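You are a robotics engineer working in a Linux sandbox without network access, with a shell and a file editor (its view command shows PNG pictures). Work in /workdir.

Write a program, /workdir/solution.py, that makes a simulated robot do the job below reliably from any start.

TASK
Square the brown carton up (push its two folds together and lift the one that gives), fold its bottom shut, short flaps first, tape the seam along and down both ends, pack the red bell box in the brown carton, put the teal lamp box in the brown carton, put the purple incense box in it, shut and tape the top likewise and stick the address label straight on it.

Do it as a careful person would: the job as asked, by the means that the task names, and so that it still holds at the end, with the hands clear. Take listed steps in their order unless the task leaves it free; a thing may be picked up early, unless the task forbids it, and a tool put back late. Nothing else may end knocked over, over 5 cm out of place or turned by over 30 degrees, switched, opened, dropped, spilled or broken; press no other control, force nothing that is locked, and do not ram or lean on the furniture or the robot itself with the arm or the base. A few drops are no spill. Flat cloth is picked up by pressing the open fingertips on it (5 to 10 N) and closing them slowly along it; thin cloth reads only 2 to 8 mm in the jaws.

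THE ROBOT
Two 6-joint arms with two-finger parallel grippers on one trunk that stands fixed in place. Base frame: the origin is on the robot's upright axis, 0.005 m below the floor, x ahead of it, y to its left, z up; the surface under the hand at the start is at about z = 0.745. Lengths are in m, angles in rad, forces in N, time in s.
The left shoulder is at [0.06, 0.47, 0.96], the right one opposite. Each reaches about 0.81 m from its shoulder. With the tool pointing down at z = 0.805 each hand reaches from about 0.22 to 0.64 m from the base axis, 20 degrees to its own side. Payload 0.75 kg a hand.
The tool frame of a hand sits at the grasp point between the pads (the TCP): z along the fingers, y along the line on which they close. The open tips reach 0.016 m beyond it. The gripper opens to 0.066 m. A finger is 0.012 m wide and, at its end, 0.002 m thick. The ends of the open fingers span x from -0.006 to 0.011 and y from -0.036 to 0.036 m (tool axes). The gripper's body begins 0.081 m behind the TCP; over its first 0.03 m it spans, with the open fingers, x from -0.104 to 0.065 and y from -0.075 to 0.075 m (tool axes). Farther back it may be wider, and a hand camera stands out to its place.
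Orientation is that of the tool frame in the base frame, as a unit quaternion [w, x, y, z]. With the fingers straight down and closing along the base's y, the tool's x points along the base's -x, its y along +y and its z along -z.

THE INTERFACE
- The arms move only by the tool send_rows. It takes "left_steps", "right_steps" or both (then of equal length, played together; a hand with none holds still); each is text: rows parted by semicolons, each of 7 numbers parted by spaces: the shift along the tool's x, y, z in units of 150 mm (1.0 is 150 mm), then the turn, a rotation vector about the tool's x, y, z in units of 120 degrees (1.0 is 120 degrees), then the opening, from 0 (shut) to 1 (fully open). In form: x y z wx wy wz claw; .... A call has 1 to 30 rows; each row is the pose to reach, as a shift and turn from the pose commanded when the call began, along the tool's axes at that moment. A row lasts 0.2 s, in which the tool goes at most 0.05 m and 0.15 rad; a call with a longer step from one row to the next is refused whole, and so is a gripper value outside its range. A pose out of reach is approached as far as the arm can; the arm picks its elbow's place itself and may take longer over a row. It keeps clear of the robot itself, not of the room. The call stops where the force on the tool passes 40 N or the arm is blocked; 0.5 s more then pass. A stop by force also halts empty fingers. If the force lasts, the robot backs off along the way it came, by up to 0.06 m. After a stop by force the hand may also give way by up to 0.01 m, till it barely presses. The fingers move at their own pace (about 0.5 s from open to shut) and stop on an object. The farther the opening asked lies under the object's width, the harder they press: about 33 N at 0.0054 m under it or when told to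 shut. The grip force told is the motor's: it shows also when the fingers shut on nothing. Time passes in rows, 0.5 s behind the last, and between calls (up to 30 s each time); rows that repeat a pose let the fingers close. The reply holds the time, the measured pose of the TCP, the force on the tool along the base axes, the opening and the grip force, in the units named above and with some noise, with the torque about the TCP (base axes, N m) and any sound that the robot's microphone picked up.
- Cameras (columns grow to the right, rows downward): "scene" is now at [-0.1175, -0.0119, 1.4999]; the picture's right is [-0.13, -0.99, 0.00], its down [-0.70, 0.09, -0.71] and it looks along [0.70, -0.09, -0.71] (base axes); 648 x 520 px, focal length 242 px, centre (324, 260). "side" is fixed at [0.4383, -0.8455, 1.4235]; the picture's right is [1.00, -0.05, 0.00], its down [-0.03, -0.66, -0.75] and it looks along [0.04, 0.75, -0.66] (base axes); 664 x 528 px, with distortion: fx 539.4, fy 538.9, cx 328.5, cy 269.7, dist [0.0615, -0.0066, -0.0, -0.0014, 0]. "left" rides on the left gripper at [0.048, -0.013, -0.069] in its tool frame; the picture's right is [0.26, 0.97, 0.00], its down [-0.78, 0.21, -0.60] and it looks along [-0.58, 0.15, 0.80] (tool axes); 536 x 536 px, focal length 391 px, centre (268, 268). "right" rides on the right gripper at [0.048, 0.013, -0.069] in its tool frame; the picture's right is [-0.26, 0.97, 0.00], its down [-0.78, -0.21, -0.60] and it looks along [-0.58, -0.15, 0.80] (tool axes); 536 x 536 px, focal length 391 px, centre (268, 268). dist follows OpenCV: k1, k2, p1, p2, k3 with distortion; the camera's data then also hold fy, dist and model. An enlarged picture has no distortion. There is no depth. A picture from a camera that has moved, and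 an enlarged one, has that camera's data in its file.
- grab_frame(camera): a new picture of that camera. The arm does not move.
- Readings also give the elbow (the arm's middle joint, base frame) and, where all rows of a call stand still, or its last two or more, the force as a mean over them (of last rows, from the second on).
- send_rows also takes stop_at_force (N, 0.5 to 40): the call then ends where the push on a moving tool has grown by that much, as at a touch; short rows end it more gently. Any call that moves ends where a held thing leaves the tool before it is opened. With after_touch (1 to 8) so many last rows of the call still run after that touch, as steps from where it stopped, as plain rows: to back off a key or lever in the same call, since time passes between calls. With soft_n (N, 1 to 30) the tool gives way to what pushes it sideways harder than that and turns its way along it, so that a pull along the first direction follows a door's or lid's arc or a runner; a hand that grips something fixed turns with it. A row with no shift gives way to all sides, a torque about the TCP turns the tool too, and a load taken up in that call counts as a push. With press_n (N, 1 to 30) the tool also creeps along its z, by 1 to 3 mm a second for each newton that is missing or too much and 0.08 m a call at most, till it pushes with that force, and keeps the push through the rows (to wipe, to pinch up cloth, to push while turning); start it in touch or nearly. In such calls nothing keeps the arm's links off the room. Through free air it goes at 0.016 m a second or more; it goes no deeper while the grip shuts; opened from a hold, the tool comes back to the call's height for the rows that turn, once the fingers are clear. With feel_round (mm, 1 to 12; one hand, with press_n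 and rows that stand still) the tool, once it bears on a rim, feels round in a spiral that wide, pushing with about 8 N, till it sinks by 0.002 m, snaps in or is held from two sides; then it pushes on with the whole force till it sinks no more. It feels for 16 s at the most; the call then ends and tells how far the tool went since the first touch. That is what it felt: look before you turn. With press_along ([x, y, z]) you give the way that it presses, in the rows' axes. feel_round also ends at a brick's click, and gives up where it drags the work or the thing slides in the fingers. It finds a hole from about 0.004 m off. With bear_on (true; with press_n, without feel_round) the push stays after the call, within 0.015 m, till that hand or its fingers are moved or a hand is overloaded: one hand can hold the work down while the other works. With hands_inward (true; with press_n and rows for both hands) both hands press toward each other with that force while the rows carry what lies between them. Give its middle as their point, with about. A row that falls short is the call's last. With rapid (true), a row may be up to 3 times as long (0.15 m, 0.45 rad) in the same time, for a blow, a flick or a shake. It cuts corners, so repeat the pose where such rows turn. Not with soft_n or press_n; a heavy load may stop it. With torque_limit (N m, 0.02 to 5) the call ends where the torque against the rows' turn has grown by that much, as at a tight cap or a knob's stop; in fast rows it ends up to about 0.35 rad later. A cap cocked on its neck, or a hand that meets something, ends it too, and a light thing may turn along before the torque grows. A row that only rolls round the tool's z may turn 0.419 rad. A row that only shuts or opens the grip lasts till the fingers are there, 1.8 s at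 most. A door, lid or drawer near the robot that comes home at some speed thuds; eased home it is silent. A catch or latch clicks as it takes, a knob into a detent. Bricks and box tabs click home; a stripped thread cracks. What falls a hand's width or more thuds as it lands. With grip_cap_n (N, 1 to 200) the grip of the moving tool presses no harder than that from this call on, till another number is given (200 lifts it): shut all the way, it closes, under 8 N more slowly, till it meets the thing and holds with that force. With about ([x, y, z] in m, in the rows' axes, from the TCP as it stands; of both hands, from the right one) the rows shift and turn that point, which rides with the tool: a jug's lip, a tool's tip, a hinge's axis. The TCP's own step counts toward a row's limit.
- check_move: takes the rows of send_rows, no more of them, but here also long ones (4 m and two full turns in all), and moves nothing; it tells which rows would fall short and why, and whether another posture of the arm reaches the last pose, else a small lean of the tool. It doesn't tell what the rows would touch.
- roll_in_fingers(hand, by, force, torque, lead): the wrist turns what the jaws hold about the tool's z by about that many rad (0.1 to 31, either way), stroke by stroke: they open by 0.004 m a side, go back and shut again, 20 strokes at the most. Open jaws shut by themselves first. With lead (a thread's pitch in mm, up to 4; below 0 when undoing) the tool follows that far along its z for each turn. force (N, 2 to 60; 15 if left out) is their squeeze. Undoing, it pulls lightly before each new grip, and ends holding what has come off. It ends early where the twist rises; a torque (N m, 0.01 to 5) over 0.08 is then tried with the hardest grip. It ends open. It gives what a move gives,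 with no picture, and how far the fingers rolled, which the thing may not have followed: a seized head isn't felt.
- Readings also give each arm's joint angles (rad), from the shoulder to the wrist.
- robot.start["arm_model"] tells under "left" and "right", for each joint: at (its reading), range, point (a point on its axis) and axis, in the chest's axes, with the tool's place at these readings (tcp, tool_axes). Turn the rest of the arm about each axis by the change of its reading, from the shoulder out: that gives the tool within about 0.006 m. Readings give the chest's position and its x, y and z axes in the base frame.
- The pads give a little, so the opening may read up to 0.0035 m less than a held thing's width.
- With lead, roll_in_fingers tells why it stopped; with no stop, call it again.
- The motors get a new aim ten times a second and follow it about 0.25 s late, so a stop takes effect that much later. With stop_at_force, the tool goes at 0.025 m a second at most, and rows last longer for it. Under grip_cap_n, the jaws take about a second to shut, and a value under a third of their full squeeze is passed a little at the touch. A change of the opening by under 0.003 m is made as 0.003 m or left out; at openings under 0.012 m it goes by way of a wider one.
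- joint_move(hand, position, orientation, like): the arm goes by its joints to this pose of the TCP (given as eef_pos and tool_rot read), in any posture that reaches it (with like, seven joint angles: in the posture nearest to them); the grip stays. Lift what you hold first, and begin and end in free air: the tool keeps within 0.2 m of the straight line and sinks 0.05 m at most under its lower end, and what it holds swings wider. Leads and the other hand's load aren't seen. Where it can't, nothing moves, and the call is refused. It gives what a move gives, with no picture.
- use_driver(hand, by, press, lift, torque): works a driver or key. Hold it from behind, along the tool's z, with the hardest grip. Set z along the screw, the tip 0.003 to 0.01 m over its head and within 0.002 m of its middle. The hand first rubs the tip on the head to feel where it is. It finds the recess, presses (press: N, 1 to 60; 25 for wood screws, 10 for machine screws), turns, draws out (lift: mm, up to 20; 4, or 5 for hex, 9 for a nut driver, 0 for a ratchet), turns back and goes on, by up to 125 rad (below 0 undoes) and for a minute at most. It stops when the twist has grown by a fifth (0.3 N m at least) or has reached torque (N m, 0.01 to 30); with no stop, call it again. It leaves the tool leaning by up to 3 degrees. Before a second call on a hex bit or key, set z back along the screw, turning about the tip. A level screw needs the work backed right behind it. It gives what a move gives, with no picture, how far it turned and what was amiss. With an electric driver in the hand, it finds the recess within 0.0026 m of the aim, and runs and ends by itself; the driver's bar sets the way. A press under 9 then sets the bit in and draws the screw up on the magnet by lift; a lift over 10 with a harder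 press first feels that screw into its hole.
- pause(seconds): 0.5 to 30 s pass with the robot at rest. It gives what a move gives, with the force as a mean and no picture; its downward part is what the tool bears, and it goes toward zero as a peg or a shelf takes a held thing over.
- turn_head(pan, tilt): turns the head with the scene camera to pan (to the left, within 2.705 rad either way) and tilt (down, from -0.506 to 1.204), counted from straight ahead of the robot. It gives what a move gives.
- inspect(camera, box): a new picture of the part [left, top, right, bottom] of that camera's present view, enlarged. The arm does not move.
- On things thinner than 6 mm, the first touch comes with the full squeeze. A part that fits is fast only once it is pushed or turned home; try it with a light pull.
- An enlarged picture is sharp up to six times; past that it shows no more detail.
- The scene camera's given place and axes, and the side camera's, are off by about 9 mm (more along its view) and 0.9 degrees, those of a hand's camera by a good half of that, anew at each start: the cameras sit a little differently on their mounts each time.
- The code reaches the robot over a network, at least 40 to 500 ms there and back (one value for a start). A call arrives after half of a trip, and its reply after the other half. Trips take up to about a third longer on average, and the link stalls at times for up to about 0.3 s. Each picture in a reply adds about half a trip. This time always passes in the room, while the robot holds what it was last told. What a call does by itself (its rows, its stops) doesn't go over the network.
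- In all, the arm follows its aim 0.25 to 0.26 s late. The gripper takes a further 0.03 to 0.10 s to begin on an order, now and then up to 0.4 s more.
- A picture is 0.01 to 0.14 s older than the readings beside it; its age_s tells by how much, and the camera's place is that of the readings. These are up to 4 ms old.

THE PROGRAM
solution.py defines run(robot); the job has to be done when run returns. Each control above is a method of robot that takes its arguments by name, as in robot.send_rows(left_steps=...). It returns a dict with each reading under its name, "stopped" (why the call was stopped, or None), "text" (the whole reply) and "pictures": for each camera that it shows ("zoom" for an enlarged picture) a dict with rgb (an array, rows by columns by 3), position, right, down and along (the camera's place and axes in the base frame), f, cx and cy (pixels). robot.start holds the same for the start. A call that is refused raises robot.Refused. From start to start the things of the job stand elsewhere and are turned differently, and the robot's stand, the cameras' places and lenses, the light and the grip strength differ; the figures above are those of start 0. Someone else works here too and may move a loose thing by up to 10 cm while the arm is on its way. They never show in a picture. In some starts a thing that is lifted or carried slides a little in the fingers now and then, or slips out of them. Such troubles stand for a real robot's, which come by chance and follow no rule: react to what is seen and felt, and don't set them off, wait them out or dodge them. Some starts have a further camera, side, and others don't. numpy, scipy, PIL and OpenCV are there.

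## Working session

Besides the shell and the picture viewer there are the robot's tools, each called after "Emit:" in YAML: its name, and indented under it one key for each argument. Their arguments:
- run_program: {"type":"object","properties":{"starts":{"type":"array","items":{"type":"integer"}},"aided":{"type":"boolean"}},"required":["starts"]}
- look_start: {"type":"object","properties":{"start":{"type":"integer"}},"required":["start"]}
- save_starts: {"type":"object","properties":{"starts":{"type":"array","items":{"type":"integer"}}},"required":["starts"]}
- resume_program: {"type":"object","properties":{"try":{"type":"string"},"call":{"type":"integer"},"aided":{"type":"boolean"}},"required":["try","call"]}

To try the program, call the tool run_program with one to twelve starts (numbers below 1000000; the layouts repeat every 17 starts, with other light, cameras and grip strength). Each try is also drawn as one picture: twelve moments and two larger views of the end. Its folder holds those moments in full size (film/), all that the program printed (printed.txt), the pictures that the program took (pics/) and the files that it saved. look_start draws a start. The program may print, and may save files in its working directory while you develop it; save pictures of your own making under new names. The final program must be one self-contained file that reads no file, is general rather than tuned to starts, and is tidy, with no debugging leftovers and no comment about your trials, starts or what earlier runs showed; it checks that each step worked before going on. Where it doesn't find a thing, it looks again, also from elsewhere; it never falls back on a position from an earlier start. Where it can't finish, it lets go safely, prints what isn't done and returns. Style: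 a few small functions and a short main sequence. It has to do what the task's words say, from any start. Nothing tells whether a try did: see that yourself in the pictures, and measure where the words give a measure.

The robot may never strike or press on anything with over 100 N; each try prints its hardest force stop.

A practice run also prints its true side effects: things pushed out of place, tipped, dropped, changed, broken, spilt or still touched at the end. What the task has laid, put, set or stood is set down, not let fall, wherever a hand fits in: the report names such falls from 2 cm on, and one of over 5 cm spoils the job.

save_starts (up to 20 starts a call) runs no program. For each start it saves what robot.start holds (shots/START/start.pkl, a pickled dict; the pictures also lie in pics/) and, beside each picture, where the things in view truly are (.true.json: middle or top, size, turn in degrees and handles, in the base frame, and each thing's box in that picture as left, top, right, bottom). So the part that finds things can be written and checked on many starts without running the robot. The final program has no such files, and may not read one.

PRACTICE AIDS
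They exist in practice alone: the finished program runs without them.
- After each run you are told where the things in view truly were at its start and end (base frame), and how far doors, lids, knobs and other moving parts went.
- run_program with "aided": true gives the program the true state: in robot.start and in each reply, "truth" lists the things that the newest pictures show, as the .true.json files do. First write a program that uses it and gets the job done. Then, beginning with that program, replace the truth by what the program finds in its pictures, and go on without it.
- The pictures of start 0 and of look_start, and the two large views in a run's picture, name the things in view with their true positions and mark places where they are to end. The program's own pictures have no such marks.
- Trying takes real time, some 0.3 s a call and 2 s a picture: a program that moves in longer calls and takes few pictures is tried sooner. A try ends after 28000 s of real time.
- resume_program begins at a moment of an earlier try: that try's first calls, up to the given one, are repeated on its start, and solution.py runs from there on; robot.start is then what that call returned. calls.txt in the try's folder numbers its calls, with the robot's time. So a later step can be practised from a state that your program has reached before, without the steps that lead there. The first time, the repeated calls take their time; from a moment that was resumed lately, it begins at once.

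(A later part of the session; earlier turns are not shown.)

```bash
cd /workdir; cat dev/core.py
```

```text
import copy
import itertools
import re
from contextlib import suppress
from functools import partial
from typing import NamedTuple

import cv2
import numpy as np
from scipy.optimize import least_squares
from scipy.spatial.transform import Rotation

X, Y, Z = np.eye(3)


class Failed(Exception):
    """A step of the job could not be done."""


# ---------------------------------------------------------------- geometry

def norm(v):
    return np.linalg.norm(v, axis=-1)


def unit(v):
    return np.asarray(v, float) / norm(v)[..., None]


def turn(vector):
    vector = np.array(vector, float)
    return Rotation.from_rotvec(vector.reshape(-1, 3)).as_matrix().reshape(*vector.shape, 3)


def rot(axis, degrees):
    return turn(unit(axis) * np.radians(degrees))


def rotvec(R):
    return Rotation.from_matrix(R).as_rotvec()


def frame(z, y):
    """Tool axes with the fingers along z that close along y."""
    z = unit(z)
    y = unit(y - z * (y @ z))
    return np.column_stack([np.cross(y, z), y, z])


def aimed(direction, pitch):
    """Tool axes that point along a level direction, pitch degrees downward, with level jaws."""
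    side = np.cross(Z, direction)
    return rot(side, pitch) @ frame(direction, side)


class Place(NamedTuple):
    """Where a thing is. For things on the table u points to the right and v away from the robot."""
    p: np.ndarray
    R: np.ndarray
    u = property(lambda self: self.R[:, 0])
    v = property(lambda self: self.R[:, 1])

    def at(self, u, v, w=0.0):
        return self.p + self.R @ [u, v, w]

    def shifted(self, u, v, w=0.0, yaw=0.0):
        return Place(self.at(u, v, w), self.R @ rot(Z, yaw))

    def turned(self, axis, degrees):
        return Place(self.p, self.R @ rot(axis, degrees))

    def nudged(self, change):
        """This place shifted and turned (by a rotation vector) along its own axes."""
        return Place(self.at(*change[:3]), self.R @ turn(change[3:]))

    def __matmul__(self, inner):
        return Place(self.at(*inner.p), self.R @ inner.R)

    def within(self, outer):
        return Place((self.p - outer.p) @ outer.R, outer.R.T @ self.R)

    def block(self, low, high):
        """The block that spans low to high in this place's axes."""
        return self.at(*np.add(low, high) / 2), self.R, np.subtract(high, low) / 2


BASE = Place(np.zeros(3), np.eye(3))


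def clearance(centres, radii, blocks):
    """The least gap between balls (by rows of a path) and blocks."""
    middles, axes, halves = map(np.array, zip(*blocks))
    outside = np.abs(np.einsum("nkbi,bij->nkbj", centres[:, :, None] - middles, axes)) - halves
    gaps = norm(np.maximum(outside, 0)) + np.minimum(outside.max(axis=-1), 0)
    return (gaps - radii[:, None]).min(axis=(1, 2))


# ---------------------------------------------------------------- arms

UPPER, FORE, HAND = np.array([0.06, 0, 0.3]), 0.3, 0.1997
TOOL = np.array([[0, 0, 1], [0, 1, 0], [-1, 0, 0.0]])
LOWEST = np.array([-3.054, -1.815, 0.035, -3.054, -1.832, -3.054])
HIGHEST = np.array([3.054, 1.221, 3.106, 3.054, 2.199, 3.054])
NEAREST, FARTHEST = 0.135, 0.599
PARKED = np.array([0.2, -0.2, 1.6, 0, 1.1, 0])
JAWS = 0.066
FAST, STEADY, SLOW = 0.025, 0.012, 0.006
# A joint comes to rest off its command by its sag (linear in the levers of elbow,
# wrist, hand and camera) and by its friction, which grows with that sag.
SAG = np.array([[0, 0, 0, 0], [0.0334, -0.0033, 0.0276, -0.0035], [0, -0.0027, 0.028, -0.0077],
                [0, 0, 0.0728, 0.0118], [0, 0, 0.0233, 0.0118], [0, 0, 0, 0.025]])
BIAS = np.array([0, 0.0078, -0.0025, 0, 0, 0])
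FRICTION = np.array([0.0028, 0.0107, 0.0053, 0.0032, 0.0043, 0.0038])
LOAD_FRICTION = np.array([0, 0.593, 0.384, 0, 0, 0])
STIFFNESS = np.array([170, 170, 300, 60, 150, 18.0])
# The hand as balls (x, y, z, radius) in the tool's axes: fingers, rail, cameras, wrist.
HAND_BALLS = np.array(
    [[x, side * y, z, r] for x, y, z, r in [(0.003, 0.002, 0.012, 0.005), (0.003, 0.008, -0.012, 0.012),
                                            (-0.008, 0.016, -0.045, 0.013), (0.016, 0.016, -0.045, 0.013),
                                            (-0.008, 0.063, -0.088, 0.014), (0.013, 0.063, -0.088, 0.014),
                                            (0.003, 0.025, -0.095, 0.025)] for side in (1, -1)]
    + [[0.054, 0.015, -0.08, 0.013], [0.054, -0.015, -0.08, 0.013], [-0.08, 0, -0.105, 0.026],
       [-0.045, 0, -0.115, 0.025], [0, 0, -0.135, 0.035], [0, 0, -0.2, 0.04]])


class Way(NamedTuple):
    """A waypoint: true tool pose, opening on the way there, force to press with and metres a row."""
    p: np.ndarray
    R: np.ndarray
    grip: float
    pace: float = FAST
    push: np.ndarray = np.zeros(3)

    def moved(self, shift, pace=FAST):
        return Way(self.p + shift, self.R, self.grip, pace)


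def tips(point, R, grip, pace=FAST, push=np.zeros(3), finger=0):
    """The waypoint that puts the fingertips' middle (or one finger, +1 or -1) on a point."""
    return Way(point - R @ [0.003, finger * grip * JAWS / 2, 0.016], R, grip, pace, push)


def rows_between(a, b):
    return int(np.ceil(max(norm(b.p - a.p) / b.pace, norm(rotvec(a.R.T @ b.R)) / (0.04 + 4 * b.pace), 1e-6)))


def between(a, b, rows):
    """Places, axes and pushes from waypoint a (left out) to b."""
    share = np.arange(1, rows + 1)[:, None] / rows
    return a.p + share * (b.p - a.p), a.R @ turn(share * rotvec(a.R.T @ b.R)), a.push + share * (b.push - a.push)


class Arm:
    """One arm: its true pose, and the commands that bring it to a true pose."""
    shoulder = property(lambda self: self.stand + [0.06, 0.47 * self.side, 0.96])

    def __init__(self, name, reply):
        self.name = name
        self.side = 1 if name == "left" else -1
        self.signs = np.array([-self.side, 1, 1, -self.side, 1, -self.side])
        self.offsets, self.stand = np.zeros(6), np.zeros(3)
        self.weight, self.load = 0.0, np.zeros((0, 4))
        self.grip = self.held = min(1.0, reply[name + "_width"] / JAWS)
        self.read(reply)
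        self.halt()

    def read(self, reply):
        w, x, y, z = reply[self.name + "_tool_rot"]
        self.told = Place(self.stand + reply[self.name + "_eef_pos"], Rotation.from_quat([x, y, z, w]).as_matrix())
        self.q = np.delete(reply[self.name + "_joint angles"], 2) * self.signs
        if abs(self.q[4]) > 0.1:
            self.q = self.angles(self.told.p[None], self.told.R[None], self.q)[0]
        self.width = reply[self.name + "_width"]
        self.force = np.array(reply[self.name + "_wrist_force"])

    def halt(self):
        """Aim at staying where the arm is."""
        self.target, self.heading = self.q + self.offsets, np.zeros(6)
        self.aim, = self.commands(self.target[None], np.zeros((1, 3)))

    def reach(self, p, R):
        return norm(p - HAND * R[..., 2] - self.shoulder)

    @property
    def pose(self):
        return Place(*self.chain(self.q + self.offsets)[:2])

    @property
    def goal(self):
        return Way(*self.chain(self.target)[:2], self.grip, FAST, self.push)

    def chain(self, q):
        """Tool place and axes, each joint's axis, the elbow and the wrist at joint angles q."""
        q = np.moveaxis(q, -1, 0)[..., None]
        waist = turn(q[0] * Z)
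        elbow = self.shoulder + waist @ turn(q[1] * Y) @ UPPER
        fore = waist @ turn((q[1] + q[2] - np.pi / 2) * Y)
        wrist = elbow + FORE * fore[..., 0]
        rolled = fore @ turn(q[3] * X)
        hand = rolled @ turn(q[4] * Y) @ turn(q[5] * X)
        axes = [waist[..., 2], waist[..., 1], waist[..., 1], fore[..., 0], rolled[..., 1], hand[..., 0]]
        return wrist + HAND * hand[..., 0], hand @ TOOL, np.stack(axes, axis=-2), elbow, wrist

    def angles(self, p, R, before):
        """The joint angles along a path of tool poses, going on from the angles before."""
        wrist = p - HAND * R[..., 2] - self.shoulder
        upper, bend = norm(UPPER), np.arctan2(UPPER[0], UPPER[2])
        far = np.clip(norm(wrist), 0.02, upper + FORE - 1e-6)
        waist = np.arctan2(wrist[:, 1], wrist[:, 0])
        lift = np.arctan2(norm(wrist[:, :2]), wrist[:, 2]) - bend
        lift -= np.arccos((upper ** 2 + far ** 2 - FORE ** 2) / (2 * upper * far))
        elbow = np.pi + bend - np.arccos((upper ** 2 + FORE ** 2 - far ** 2) / (2 * upper * FORE))
        M = turn(np.outer(np.pi / 2 - lift - elbow, Y)) @ turn(np.outer(-waist, Z)) @ R @ TOOL.T
        plain = np.arctan2(M[:, 1, 0], -M[:, 2, 0])
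        roll = np.unwrap(np.r_[before[3], plain], period=np.pi)[1:]
        tilt = np.arccos(np.clip(M[:, 0, 0], -1, 1)) * np.cos(roll - plain)
        spin = np.unwrap(np.r_[before[5], np.arctan2(M[:, 0, 1], M[:, 0, 2]) + roll - plain])[1:]
        return np.column_stack([waist, lift, elbow, roll, tilt, spin])

    def room(self, p, R, q):
        """How far a path stays from the ends of the arm's reach and joints, in metres (a radian as 0.1)."""
        reach, motors = self.reach(p, R), q - self.offsets
        jerk = np.abs(np.diff(q, axis=0, prepend=q[:1])).max()
        return min(FARTHEST - 0.01 * self.weight - reach.max(), reach.min() - NEAREST, 0.1 * (0.9 - jerk),
                   0.1 * np.minimum(motors - LOWEST, HIGHEST - motors).min() - 0.003)

    def posture(self, ways):
        """The joint angles at the first waypoint from which the arm follows them all best."""
        parts = [between(a, b, rows_between(a, b)) for a, b in zip(ways[:1] + ways, ways)]
        p, R, _ = map(np.concatenate, zip(*parts))
        paths = [self.angles(p, R, [0, 0, 0, roll, 0, 0]) for roll in (-np.pi / 2, np.pi / 2)]
        return max(paths, key=lambda q: min(self.room(p, R, q), 0.02) - 0.001 * norm(q[0] - self.target))[0]

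    def balls(self, q, loaded=True):
        """Balls round the hand, its load and the forearm along a joint path."""
        p, R, _, elbow, wrist = self.chain(q)
        balls = np.vstack([HAND_BALLS, self.load[:None if loaded else 0]])
        balls[:8, 1] += np.sign(balls[:8, 1]) * self.grip * JAWS / 2
        forearm = wrist[:, None] + np.linspace(0.2, 1, 5)[:, None] * (elbow - wrist)[:, None]
        return np.hstack([p[:, None] + balls[:, :3] @ R.transpose(0, 2, 1), forearm]), np.r_[balls[:, 3], [0.035] * 5]

    def commands(self, q, push):
        """The poses to ask for so that the true joints follow q and the tool presses with push."""
        p, R, axes, elbow, wrist = self.chain(q)
        shoulder = np.broadcast_to(self.shoulder, p.shape)
        joints = np.stack([shoulder, shoulder, elbow, wrist, wrist, wrist], axis=1)
        levers = [spot[:, None] - joints for spot in (elbow, wrist, wrist + 0.1 * R[..., 2])] + [-0.1 * R[:, None, :, 0]]
        sag = sum(share * np.cross(lever, axes)[..., 2] for share, lever in zip(SAG.T, levers))
        effort = (np.cross(axes, p[:, None] - joints) * (push + self.weight * Z)[:, None]).sum(axis=-1) / STIFFNESS
        headings = []
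        for change in np.diff(q, axis=0, prepend=self.target[None]):
            self.heading = np.clip(self.heading + change / 0.002, -1, 1)
            headings.append(self.heading)
        self.target, self.push = q[-1], push[-1]
        friction = np.array(headings) * (FRICTION + LOAD_FRICTION * np.abs(sag))
        asked = q - self.offsets - sag - BIAS + effort + friction
        return list(map(Place, *self.chain(asked)[:2]))


class Body:
    """The robot with both arms. Without a robot it only rehearses and notes the room that it had."""
    arms = property(lambda self: (self.left, self.right))

    def __init__(self, robot):
        self.robot = robot
        self.left, self.right = Arm("left", robot.start), Arm("right", robot.start)
        self.blocks = {"platform": BASE.block((-0.5, -0.6, 0), (0.175, 0.6, 0.833)),
                       "mast": BASE.block((-0.3, -0.1, 0), (-0.06, 0.1, 1.6)),
                       "left shoulder": BASE.block((0, 0.41, 0), (0.12, 0.53, 0.98)),
                       "right shoulder": BASE.block((0, -0.53, 0), (0.12, -0.41, 0.98))}
        self.work = []
        self.room, self.heard = np.inf, []

    def call(self, control, **arguments):
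        reply = getattr(self.robot, control)(**arguments)
        self.heard += re.findall(r"\b(?:rip|snap)\b", reply["text"])
        if "left_eef_pos" in reply:
            self.left.read(reply)
            self.right.read(reply)
        return reply

    def check(self, holds, trouble):
        if self.robot and not holds:
            raise Failed(trouble)

    def other(self, arm):
        return self.left if arm is self.right else self.right

    def rehearse(self, step, *arguments):
        """The least room, in metres, that the arms would have in a step; below zero it cannot be done."""
        double = copy.copy(self)
        double.robot, double.room, double.blocks = None, np.inf, dict(self.blocks)
        double.left, double.right = copy.copy(self.left), copy.copy(self.right)
        with suppress(Failed):
            step(double, *arguments)
        return double.room

    def choose(self, step, options):
        """The first of the options that leaves ample room in a step, or else the one that leaves most."""
        best, widest = None, -0.003
        for option in options:
            room = self.rehearse(step, option)
            if room > widest:
                best, widest = option, room
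            if widest > 0.012:
                break
        if best is None:
            self.room = -1
            raise Failed("there is no place where the arms can work")
        return best

    def best(self, step, options):
        return step(self, self.choose(step, options))

    def insist(self, arm, step, *arguments):
        """Do a step. Where a thing slips or the hand is stopped, let go, draw back and begin it again."""
        for _ in range(3 if self.robot else 0):
            with suppress(Failed):
                return step(self, *arguments)
            self.withdraw(arm)
        return step(self, *arguments)

    def withdraw(self, arm):
        arm.weight, arm.load = 0.0, np.zeros((0, 4))
        self.open(arm, min(1, max(arm.grip, arm.held) + 0.2))
        with suppress(Failed):
            self.go(arm, arm.goal.moved(0.04 * (Z - arm.goal.R[:, 2]), STEADY))
        self.park(arm)

    def gaps(self, arm, q, working=False):
        """How far an arm stays from the things and the other arm along a joint path. At work its fingers may touch."""
        centres, radii = arm.balls(q)
        centres, radii, work = (centres[:, 4:], radii[4:], []) if working else (centres, radii, self.work)
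        others, sizes = self.other(arm).balls(self.other(arm).target[None])
        apart = norm(centres[:, :, None] - others) - radii[:, None] - sizes
        return np.minimum(apart.min(axis=(1, 2)), clearance(centres, radii, [*self.blocks.values(), *work]))

    def route(self, arm, last):
        """A joint path to the angles last that keeps off the things, the work and the other arm."""
        first, chance = arm.target, np.random.default_rng(0)
        vias = first + np.sort(chance.random((1500, 2, 6)), axis=1) * (last - first)
        vias += chance.normal(size=(1500, 2, 6)) * chance.random((1500, 1, 1)) * [0.4, 0.7, 0.7, 0.2, 0.5, 0]
        vias = np.clip(vias, LOWEST + 0.2, HIGHEST - 0.2)
        plans = [np.array([first, last])] + [np.array([first, *via, last]) for via in vias]
        ends = self.gaps(arm, plans[0])
        paces = np.array([0.06, 0.06, 0.07, 0.11, 0.11, 0.13])
        best, widest = None, -np.inf
        for plan in sorted(plans, key=lambda plan: norm(np.diff(plan, axis=0) / paces).sum()):
            q = np.vstack([np.linspace(a, b, int(norm((b - a) / paces)) + 2)[1:] for a, b in zip(plan, plan[1:])])
            rows = np.arange(len(q))
            wanted = np.minimum(0.03, np.minimum(ends[0] + 0.003 * rows, ends[1] + 0.003 * rows[::-1]) - 0.002)
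            spare = min((self.gaps(arm, q) - wanted).min(), arm.room(*arm.chain(q)[:2], q) + 0.003)
            if spare > widest:
                best, widest = q, spare
            if spare >= 0:
                break
        if widest < -0.015:
            raise Failed(f"the {arm.name} arm finds no free way")
        return best

    def enter(self, arm, ways):
        """Go through free air to the first waypoint, in a posture that suits the others too."""
        last = arm.posture(ways)
        self.open(arm, ways[0].grip)
        self.allow(arm, ways[0].p[None], ways[0].R[None], last[None])
        self.swing(arm, last)

    def park(self, arm):
        self.swing(arm, PARKED * [-arm.side, 1, 1, 1, 1, 1])

    def swing(self, arm, last):
        if self.robot:
            q = self.route(arm, last)
            self.send({arm: arm.commands(q, np.zeros((len(q), 3)))})
            self.settle(arm)
        arm.target = last

    def settle(self, arm):
        """Bring the motors to their aim by a joint move, since rows count from a command that drifts and that a stop resets."""
        x, y, z, w = Rotation.from_matrix(arm.aim.R).as_quat().tolist()
        with suppress(self.robot.Refused):
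            self.call("joint_move", hand=arm.name, position=(arm.aim.p - arm.stand).tolist(), orientation=[w, x, y, z],
                      like=np.insert(arm.q * arm.signs, 2, 0).tolist())

    def allow(self, arm, p, R, q):
        room = arm.room(p, R, q)
        if not self.robot:
            gap = self.gaps(arm, q, working=True).min()
            self.room = room = min(self.room, room, max(gap, gap / 4))
        if room < -0.003:
            raise Failed(f"the {arm.name} hand cannot reach its work")

    def move(self, ways):
        """Lead the arms together through their lists of waypoints; the jaws change while they stand."""
        parts, last = {arm: [] for arm in ways}, {arm: arm.goal for arm in ways}
        for ends in zip(*ways.values()):
            ends = dict(zip(ways, ends))
            for arm, end in ends.items():
                if end.grip != arm.grip:
                    self.follow(parts)
                    self.open(arm, end.grip)
            rows = max(rows_between(last[arm], ends[arm]) for arm in ways)
            for arm in ways:
                parts[arm].append(between(last[arm], ends[arm], rows))
            last = ends
        self.follow(parts)

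    def go(self, arm, *ways):
        self.move({arm: ways})

    def together(self, pairs):
        self.move(dict(zip(self.arms, zip(*pairs))))

    def follow(self, parts):
        commands = {}
        for arm in filter(parts.get, parts):
            p, R, push = map(np.concatenate, zip(*parts[arm]))
            q = arm.angles(p, R, arm.target)
            self.allow(arm, p, R, q)
            commands[arm], parts[arm] = arm.commands(q, push), []
        if commands:
            self.send(commands)

    def open(self, arm, grip, force=200):
        if grip != arm.grip:
            arm.grip = grip
            self.send({arm: [arm.aim]}, grip_cap_n=force)
            arm.held = arm.width / JAWS

    def wait(self, seconds):
        if self.robot:
            self.call("pause", seconds=seconds)

    def send(self, commands, **options):
        """Send the arms' commanded poses. Near full stretch friction reads as force, so there the arms go on after a stop."""
        rows, stops = cut_rows(commands) if self.robot else [], 0
        while rows:
            for arm, poses in zip(commands, zip(*rows[:30])):
                numbers = [np.r_[(p - arm.aim.p) @ arm.aim.R / 0.15, np.degrees(rotvec(arm.aim.R.T @ R)) / 120, arm.grip]
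                           for p, R in poses]
                options[arm.name + "_steps"] = ";".join(" ".join(f"{x:.5f}" for x in row) for row in numbers)
            stopped = self.call("send_rows", **options)["stopped"] or ""
            done = int((re.findall(r"row (\d+)", stopped) or [30])[0])
            for arm, pose in zip(commands, rows[:max(done, 1)][-1]):
                arm.aim = pose
            if stopped:
                stops += 1
                friction = "force" in stopped and any(arm.name in stopped and arm.reach(*arm.pose) > 0.5 for arm in self.arms)
                self.recover([] if "grip_cap_n" in options or friction and stops < 4 else commands)
            rows = rows[done:]

    def recover(self, blocked):
        for arm in blocked:
            arm.halt()
        for arm in self.arms:
            self.settle(arm)
        self.check(not blocked, "a hand was stopped on its way")


def cut_rows(commands):
    """The arms' commanded poses in rows that the robot takes, and in short ones where an arm is nearly stretched."""
    def length(arm, a, b):
        stretch = abs(arm.reach(*a) - arm.reach(*b)) / max(0.002, 0.15 * (0.575 - 0.008 * arm.weight - arm.reach(*a)))
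        return max(norm(b.p - a.p) / 0.048, norm(rotvec(a.R.T @ b.R)) / 0.147, stretch)

    rows, last = [], [arm.aim for arm in commands]
    for poses in zip(*commands.values()):
        n = 1 + int(max(map(length, commands, last, poses)))
        rows += zip(*[map(Place, *between(Way(*a, 0), Way(*b, 0), n)[:2]) for a, b in zip(last, poses)])
        last = poses
    return rows
```

```bash
cd /workdir; sed -n 1,300p dev/stages.py
```

```text
from sight import *

# ---------------------------------------------------------------- the table

def find_item(body, item, guess, reach=0.11, yaw=45):
    """An item's place and height."""
    heights = [(height,) for height in dict.fromkeys(item.size[::-1]) if height < 0.1]
    return body.find(item.name, partial(item_shape, item), guess, reach, yaw, heights, item.hue)


def find_flat(body, guess):
    return body.find("flat carton", flat_shape, guess, 0.11, 30)


def find_gun(body, guess):
    return body.find("tape gun", gun_shape, guess, 0.11, 30)


def find_lying(body, guess, angles):
    body.mat, body.angle = body.find("lying carton", partial(lying_shape, lower=body.lower), guess, 0.05, 12,
                                     [(angle,) for angle in angles])
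    body.work = lying_shape(body.mat, body.angle, body.lower)


def find_standing(body, guess, upper, angles=(90,)):
    body.top, body.angle = body.find("standing carton", partial(carton_shape, upper=upper, lower=body.lower), guess, 0.03, 9,
                                     [(angle,) for angle in angles])
    body.work = carton_shape(body.top, body.angle, upper, body.lower)
    return body.top


def approach(body, find, found, hover):
    """Bring the hands over a thing, and again if it has been moved meanwhile."""
    for _ in range(4):
        hover(*found)
        before, found = found[0], find(found[0])
        if norm(found[0].p - before.p) < 0.008 and norm(found[0].u - before.u) < 0.1:
            return found
    raise Failed("a thing does not stay where it is")


def survey(body):
    """Find the things on the table, and calibrate the arms and cameras on the flat carton."""
    body.blocks["table"] = BASE.block((0.2, -1, 0), (1.2, 1, 0.86))
    for arm in body.arms:
        body.park(arm)
    lamp, _ = find_item(body, ITEMS[1], Place(np.array([0.5, 0.05, 0.745 + BOARD]), rot(Z, -90)), 0.25)
    board, = body.find("order board", board_shape, lamp.shifted(-0.05, -0.044, -BOARD), 0.05, 12)
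    mat, = find_flat(body, board.shifted(0.275, -0.035))
    body.blocks["beyond"] = board.block((0.1, 0.36, 0), (0.7, 0.6, 0.35))
    body.mat, body.lower = calibrate(body, mat), OPEN
    find_order(body, Place(np.r_[board.p[:2], body.mat.p[2]], board.R))
    body.gun, = find_gun(body, body.board.shifted(body.mat.within(board).p[0] + 0.43, -0.11, BOARD + 0.028, 90))
    body.blocks.update(table=body.board.block((-0.5, -0.2, -0.5), (1, 0.6, -0.011)), gun=gun_block(body.gun))
    body.work = flat_shape(body.mat)


def find_order(body, guess):
    """Find the order board with the label feeder and the items on it."""
    body.blocks = {name: block for name, block in body.blocks.items() if name not in ("feeder", *ITEMS)}
    body.board, = body.find("order board", board_shape, guess, 0.05, 6)
    body.blocks.update(board=board_shape(body.board)[0], feeder=body.board.block((-0.06, -0.155, 0), (0.06, -0.011, 0.087)))
    for item in ITEMS:
        body.blocks[item], = item_shape(item, *find_item(body, item, body.board.shifted(0, 0.08, BOARD)))


def gun_block(gun):
    return gun.block((-0.06, -0.045, -0.04), (0.247, 0.085, 0.029))


def has_room(body, top):
    """Whether the carton would stand on the table between the two boards."""
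    corners = np.array([top.at(u, v) for u in (-END, END) for v in (-SIDE, SIDE)])
    u, v, _ = ((corners - body.board.p) @ body.board.R).T
    return 0.108 < u.min() and u.max() < body.gun.within(body.board).p[0] - 0.112 and v.min() > -0.22 and corners[:, 0].min() > 0.2


def spots(body, height):
    """Places for the standing carton's opening, slantwise before the robot, where both hands reach round it best."""
    for u, v, heading in sorted(itertools.product((0.27, 0.295, 0.32), (-0.09, -0.065, -0.04, -0.01), (-68, -64, -72, -60, -76)),
                                key=lambda spot: spot[0] + abs(spot[1] + 0.06) + abs(spot[2] + 67) / 200):
        spot = Place(body.board.at(u, v, height), rot(Z, heading))
        if has_room(body, spot):
            yield spot


# ---------------------------------------------------------------- squaring and turning the carton

def at_folds(mat, stance, angle, shift, lean, force, gap=0.0):
    """The left hand's rear fingertip as a stop level with the low fold's crease, the shut right hand's flank over the other fold."""
    (height, tilt, head_start, least_lean), down, flank = stance, frame(-Z, -mat.u), min(10 + 0.3 * angle, 42)
    low = mat.at(shift and max(head_start + shift, 0), -min(0.035, tilt / 800)) - (LONG + 0.003) * mat.u
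    slid = max(0, 0.041 - 0.066 * np.cos(np.radians(angle))) if force else 0.088 * (angle > 45)
    span = (2 * LONG + 0.007 + slid) * mat.u + rot(mat.v, -angle) @ mat.u * 2 * WIDE + CARD * Z
    below = rot(mat.v, -flank) @ Z * np.clip(angle / 4000, 0.007, 0.022)
    height = tilt / 10000 + (height if angle < 20 else max(0, 0.07 * np.sin(np.radians(angle)) - 0.053))
    push = 0.5 * force * mat.u - 2 * Z if angle > 8 else 0.45 * max(0, force - 7) * mat.u
    return (tips(low + height * Z, rot(mat.v, -max(lean, least_lean)) @ rot(mat.u, tilt) @ down, 1, 0.004, push, finger=1),
            tips(low + span - below + gap * mat.u, rot(mat.v, 23 - flank) @ down, 0, 0.004, -force * unit(span)))


def push_open(body, stance, force):
    """Push the folds together and lead the one that gives up and over, since the card springs half way back."""
    rows = [(2, 0, 14, 0, 0.012), (2, 0, 14, 0), (2, 0, 14, 5), (2, 0, 14, 10), (3, 0, 14, 14), (8, 0, 14, force),
            (12, 0.005, 21, force), (18, 0.013, 27, 0.85 * force), (25, 0.025, 35, 14), (35, 0.035, 44, 10)]

    def hover(mat):
        for arm, way in zip(body.arms, at_folds(mat, stance, *rows[0])):
            body.enter(arm, [way.moved(0.04 * Z), way])

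    def follow(rows):
        body.together(at_folds(body.mat, stance, *row) for row in rows)

    body.mat, = approach(body, partial(find_flat, body), [body.mat], hover)
    follow(rows[:6])
    follow(rows[6:])
    if body.robot and norm(body.left.pose.at(0, JAWS / 2, 0.016) - body.right.pose.at(0, 0, 0.016)) > 0.408:
        return follow([(*row[:3], 7) for row in rows[:3:-1]] + rows[:1])
    follow([(45, 0.045, 54, 7)] + [(angle, 0.045, 54, 4) for angle in range(52, 140, 10)])
    body.wait(8)
    body.go(body.right, *[at_folds(body.mat, stance, angle, 0.045, 54, 0, 0.003)[1] for angle in range(132, 80, -10)])
    body.together([(body.left.goal.moved(0.1 * Z - 0.02 * body.mat.u, STEADY), body.right.goal.moved(0.07 * (Z + body.mat.u), SLOW))])
    body.park(body.left)
    find_lying(body, body.mat.shifted(0.13 + stance[2], 0), (78, 60, 66, 72, 84, 90))


def square(body):
    body.angle = 0
    for force, height in [(22, 0.004), (25, 0.0028), (25, 0.0052), (28, 0.004)]:
        if not body.angle:
            stances = itertools.product([height], range(0, 40, 7), (0, 0.01, -0.015, -0.03, -0.045), (0, 20))
            body.best(partial(push_open, force=force), stances)
    body.check(body.angle > 55, "the carton does not open")


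def stand_up(body, plan):
    """Pinch the lying carton's upper wall over its flap, and stand the carton on its far end."""
    (goal, offset, sidle), arm, lying = plan, body.right, mouth(body.mat, body.angle)

    def on_wall(top, grip, sidle=min(sidle, 0)):
        return tips(top.at(offset, WIDE * np.sin(np.radians(body.angle)) + CARD / 2, -0.009),
                    rot(top.v, -sidle) @ frame(-top.R[:, 2], -top.v), grip, SLOW)

    ahead, stood = on_wall(lying, 1, sidle), on_wall(goal, 0)
    lifted, over = on_wall(lying, 0).moved(0.04 * Z, SLOW), stood.moved(0.03 * Z, STEADY)
    middle = Way(*[part[0] for part in between(lifted, over, 2)[:2]], 0).moved(0.07 * Z, STEADY)
    ways = [ahead.moved(0.012 * Z - 0.12 * ahead.R[:, 2]), ahead.moved(-0.03 * ahead.R[:, 2], STEADY), on_wall(lying, 1), lifted,
            middle, over, stood, Way(stood.p - 0.115 * stood.R[:, 2] - 0.015 * goal.v, rot(goal.u, 15) @ stood.R, 1, STEADY)]
    body.enter(arm, ways)
    body.go(arm, *ways)
    body.work = carton_shape(goal, body.angle, OPEN, body.lower)
    body.park(arm)
    find_standing(body, goal, OPEN, body.angle + np.array([0, -6, 6, 12]))


def stand_at(body, goal):
    find_lying(body, body.mat, body.angle + np.array([0, -6, 6]))
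    body.best(stand_up, itertools.product([goal], (0, 0.05, -0.05), (15, 30, -15, 45, -30)))


def shear(body, spot, peak=150):
    """Pull the long flaps past each other and back, so that the standing carton rests square at a spot."""
    def on_flaps(top, angle, grip, height=0.0):
        far = WIDE * rot(Z, angle) @ X + [-0.07, CARD / 2, 0]
        return [tips(top.at(*arm.side * far[:2], FLAP - 0.016 + height), aimed(arm.side * top.u, 46 - 4 * arm.side), grip, SLOW) for arm in body.arms]

    def skewed(angles):
        return [on_flaps(spot.shifted(-WIDE * np.cos(np.radians(angle)), 0), angle, 0) for angle in angles]

    there = [on_flaps(body.top, body.angle, 0.5, 0.045), on_flaps(body.top, body.angle, 0.5), *skewed(np.linspace(90, peak, 7))]
    for arm, ways in zip(body.arms, zip(*there)):
        body.enter(arm, list(ways))
    body.together(there)
    body.wait(10)
    body.together([*skewed(np.linspace(peak, 90, 7)), on_flaps(spot, 90, 0.4, 0.05)])
    find_standing(body, spot, OPEN, (90, 84, 96))


def set_square(body):
    """Stand the opened carton bottom up where both hands can work on it, with square corners."""
    def work_at(double, spot):
        stand_at(double, spot.shifted(0.02, 0.005))
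        shear(double, spot)
        seal(double)

    spot = body.choose(work_at, spots(body, 2 * HALF + FLAP))
    body.insist(body.right, stand_at, spot.shifted(0.02, 0.005))
    for attempt in range(3):
        shear(body, spot, np.clip(135 + 1.5 * (90 - body.angle) + 10 * attempt, 0, 155) if body.angle < 88 else 88)
        if abs(body.angle - 89.5) < 2.5:
            return
    raise Failed("the carton does not stay square")


def tip_over(body, mat):
    """Clamp the carton between its ends and lay it on its far side, so that its open end faces the robot."""
    top = body.top

    def clamp(pivot, angle, gap, force):
        return (tips(pivot.at(-END - 0.002 - gap, 0), aimed(pivot.u, 10), 0, SLOW, force * pivot.u),
                tips(pivot.at(END + 0.002 + gap, 0), rot(pivot.u, -angle) @ aimed(-pivot.u, 10), 1, SLOW, -force * pivot.u))

    first, last = top.shifted(0, -0.05, -HALF), mat.shifted(0, 0, SIDE + 0.051)
    change = last.within(first)
    ways = [clamp(first.shifted(0, 0, 0.08), 0, 0.03, 0), clamp(first, 0, 0.015, 0), clamp(first, 0, 0, 0), clamp(first, 0, 0, 12)]
    for share in np.linspace(0, 1, 7):
        pivot = first.nudged(share * np.r_[change.p, rotvec(change.R)]).shifted(0, 0, 0.015 + 0.057 * np.sin(np.pi * share))
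        ways.append(clamp(pivot, 90 * share, 0, 12))
    ways += [clamp(last, 90, 0, 12), clamp(last, 90, 0.02, 0), clamp(last.shifted(0, 0, 0.1), 90, 0.03, 0)]
    for arm, own in zip(body.arms, zip(*ways)):
        body.enter(arm, list(own))
    body.together(ways)
    body.mat, body.angle, body.lower, body.work = mat, 90, SHUT, lying_shape(mat, 90, SHUT)
    body.park(body.left)


def turn_upright(body):
    """Turn the carton over and stand it to the right of the spot where it will be shut."""
    def work_at(double, spot):
        double.top, double.lower, double.spot = spot.shifted(ASIDE, 0), SHUT, spot
        double.park(double.right)
        for step in (pack, seal, stick_label):
            step(double)

    def turn_by(body, mat):
        tip_over(body, mat)
        body.insist(body.right, stand_at, body.spot.shifted(ASIDE, 0))

    find_order(body, body.board)
    body.spot = body.choose(work_at, (spot for spot in spots(body, 2 * HALF + CARD / 2) if has_room(body, spot.shifted(ASIDE, 0))))
    body.best(turn_by, [body.board.shifted(u, v, 0, yaw) for v, u, yaw in itertools.product((0, -0.04, 0.04), (0.32, 0.28), (10, 0, 20))])


# ---------------------------------------------------------------- flaps

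def fold_short(body, top):
    """Push both short flaps down against each other. The left hand stays on its flap."""
    ways = {}
    for arm in body.arms:
        inward = arm.side * top.u
        ways[arm] = [tips(top.at(-arm.side * END, 0, -0.004) + rot(arm.side * top.v, angle) @ (radius * Z - gap * inward),
                          aimed(inward, pitch), 1, SLOW)
                     for angle, radius, gap, pitch in [(0, 0.075, 0.03, 40), (0, 0.068, 0.004, 40), (20, 0.068, 0.004, 45),
                                                       (45, 0.066, 0.004, 50), (70, 0.062, 0.004, 55), (98, 0.052, 0.004, 60)]]
        body.enter(arm, ways[arm])
    body.move(ways)
    body.wait(5)
    body.go(body.left, tips(top.at(-0.078, -0.04, -0.01), aimed(top.u, 48), 0, SLOW))
    body.go(body.right, body.right.goal.moved(0.05 * Z + 0.02 * top.u, STEADY))


def overbend(body, top):
    """Squeeze the right short flap against its wall, so that it springs back no farther than level."""
    arm, astride = body.right, tips(top.at(0.1125, 0.035, -0.039), rot(top.u, 20) @ frame(-Z, -top.u), 0.8, SLOW)
    body.go(arm, astride.moved(0.1 * Z), astride)
    body.open(arm, 0.36)
    body.wait(10)
    body.go(arm, astride.moved(0.09 * Z, SLOW), astride.moved(0.13 * Z + 0.08 * top.u))


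def fold_long(body, top, arm, pitch, angle):
    """Pinch the near (left hand) or far (right hand) long flap by its end and fold it."""
    def on_flap(angle, grip, out=0.095):
        fold = rot(-arm.side * top.u, angle)
        return tips(top.at(-arm.side * out, -arm.side * SIDE) + fold @ (0.062 * Z), fold @ aimed(arm.side * top.u, pitch), grip, SLOW)

    ways = [on_flap(0, 0.5, 0.15), on_flap(0, 0.5)] + [on_flap(part, 0) for part in np.linspace(0, angle, 5)[1:]]
    body.enter(arm, ways)
    body.go(arm, *ways)
    return on_flap


def holding(top):
    """The open left hand comes down on the near long flap, and then with one finger on each."""
    return [tips(top.at(-0.065, v, height), aimed(top.u, 24), 1, SLOW, -force * Z)
            for v, height, force in [(-0.018, 0.09, 0), (-0.016, 0.045, 0), (0, 0.022, 0), (0, 0.006, 10)]]


def fold_flaps(body):
    """Fold the short flaps, then the long ones. In the end the open left hand presses both long flaps shut."""
    left, right, low = body.left, body.right, body.lower == SHUT
    fold_short(body, body.top)
    overbend(body, body.top)
    top = find_standing(body, body.top, (0, None, 0, None))
    on_far = body.best(lambda body, pitch: fold_long(body, top, body.right, pitch, 80), (38, 30, 46, 54))
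    body.work = carton_shape(top, 90, (0, 90, 80, 90), body.lower)
    body.go(left, left.goal.moved(0.04 * Z - 0.06 * top.u, STEADY))
    angle = 70 if low else 78
    on_near = fold_long(body, top, left, 23 if low else 18, angle)
    body.wait(8)
    body.go(left, on_near(0.8 * angle, 0), on_near(0.58 * angle, 0), on_near(0.58 * angle, 0.5, 0.15))
    body.work = carton_shape(top, 90, (45, 90, 80, 90), body.lower)
    ways = holding(top)
    body.enter(left, ways)
    body.go(left, *ways[:3])
    body.go(right, on_far(73, 0), on_far(73, 0.25, 0.16))
    body.go(left, ways[3])
    find_standing(body, top, FOLDED)
```

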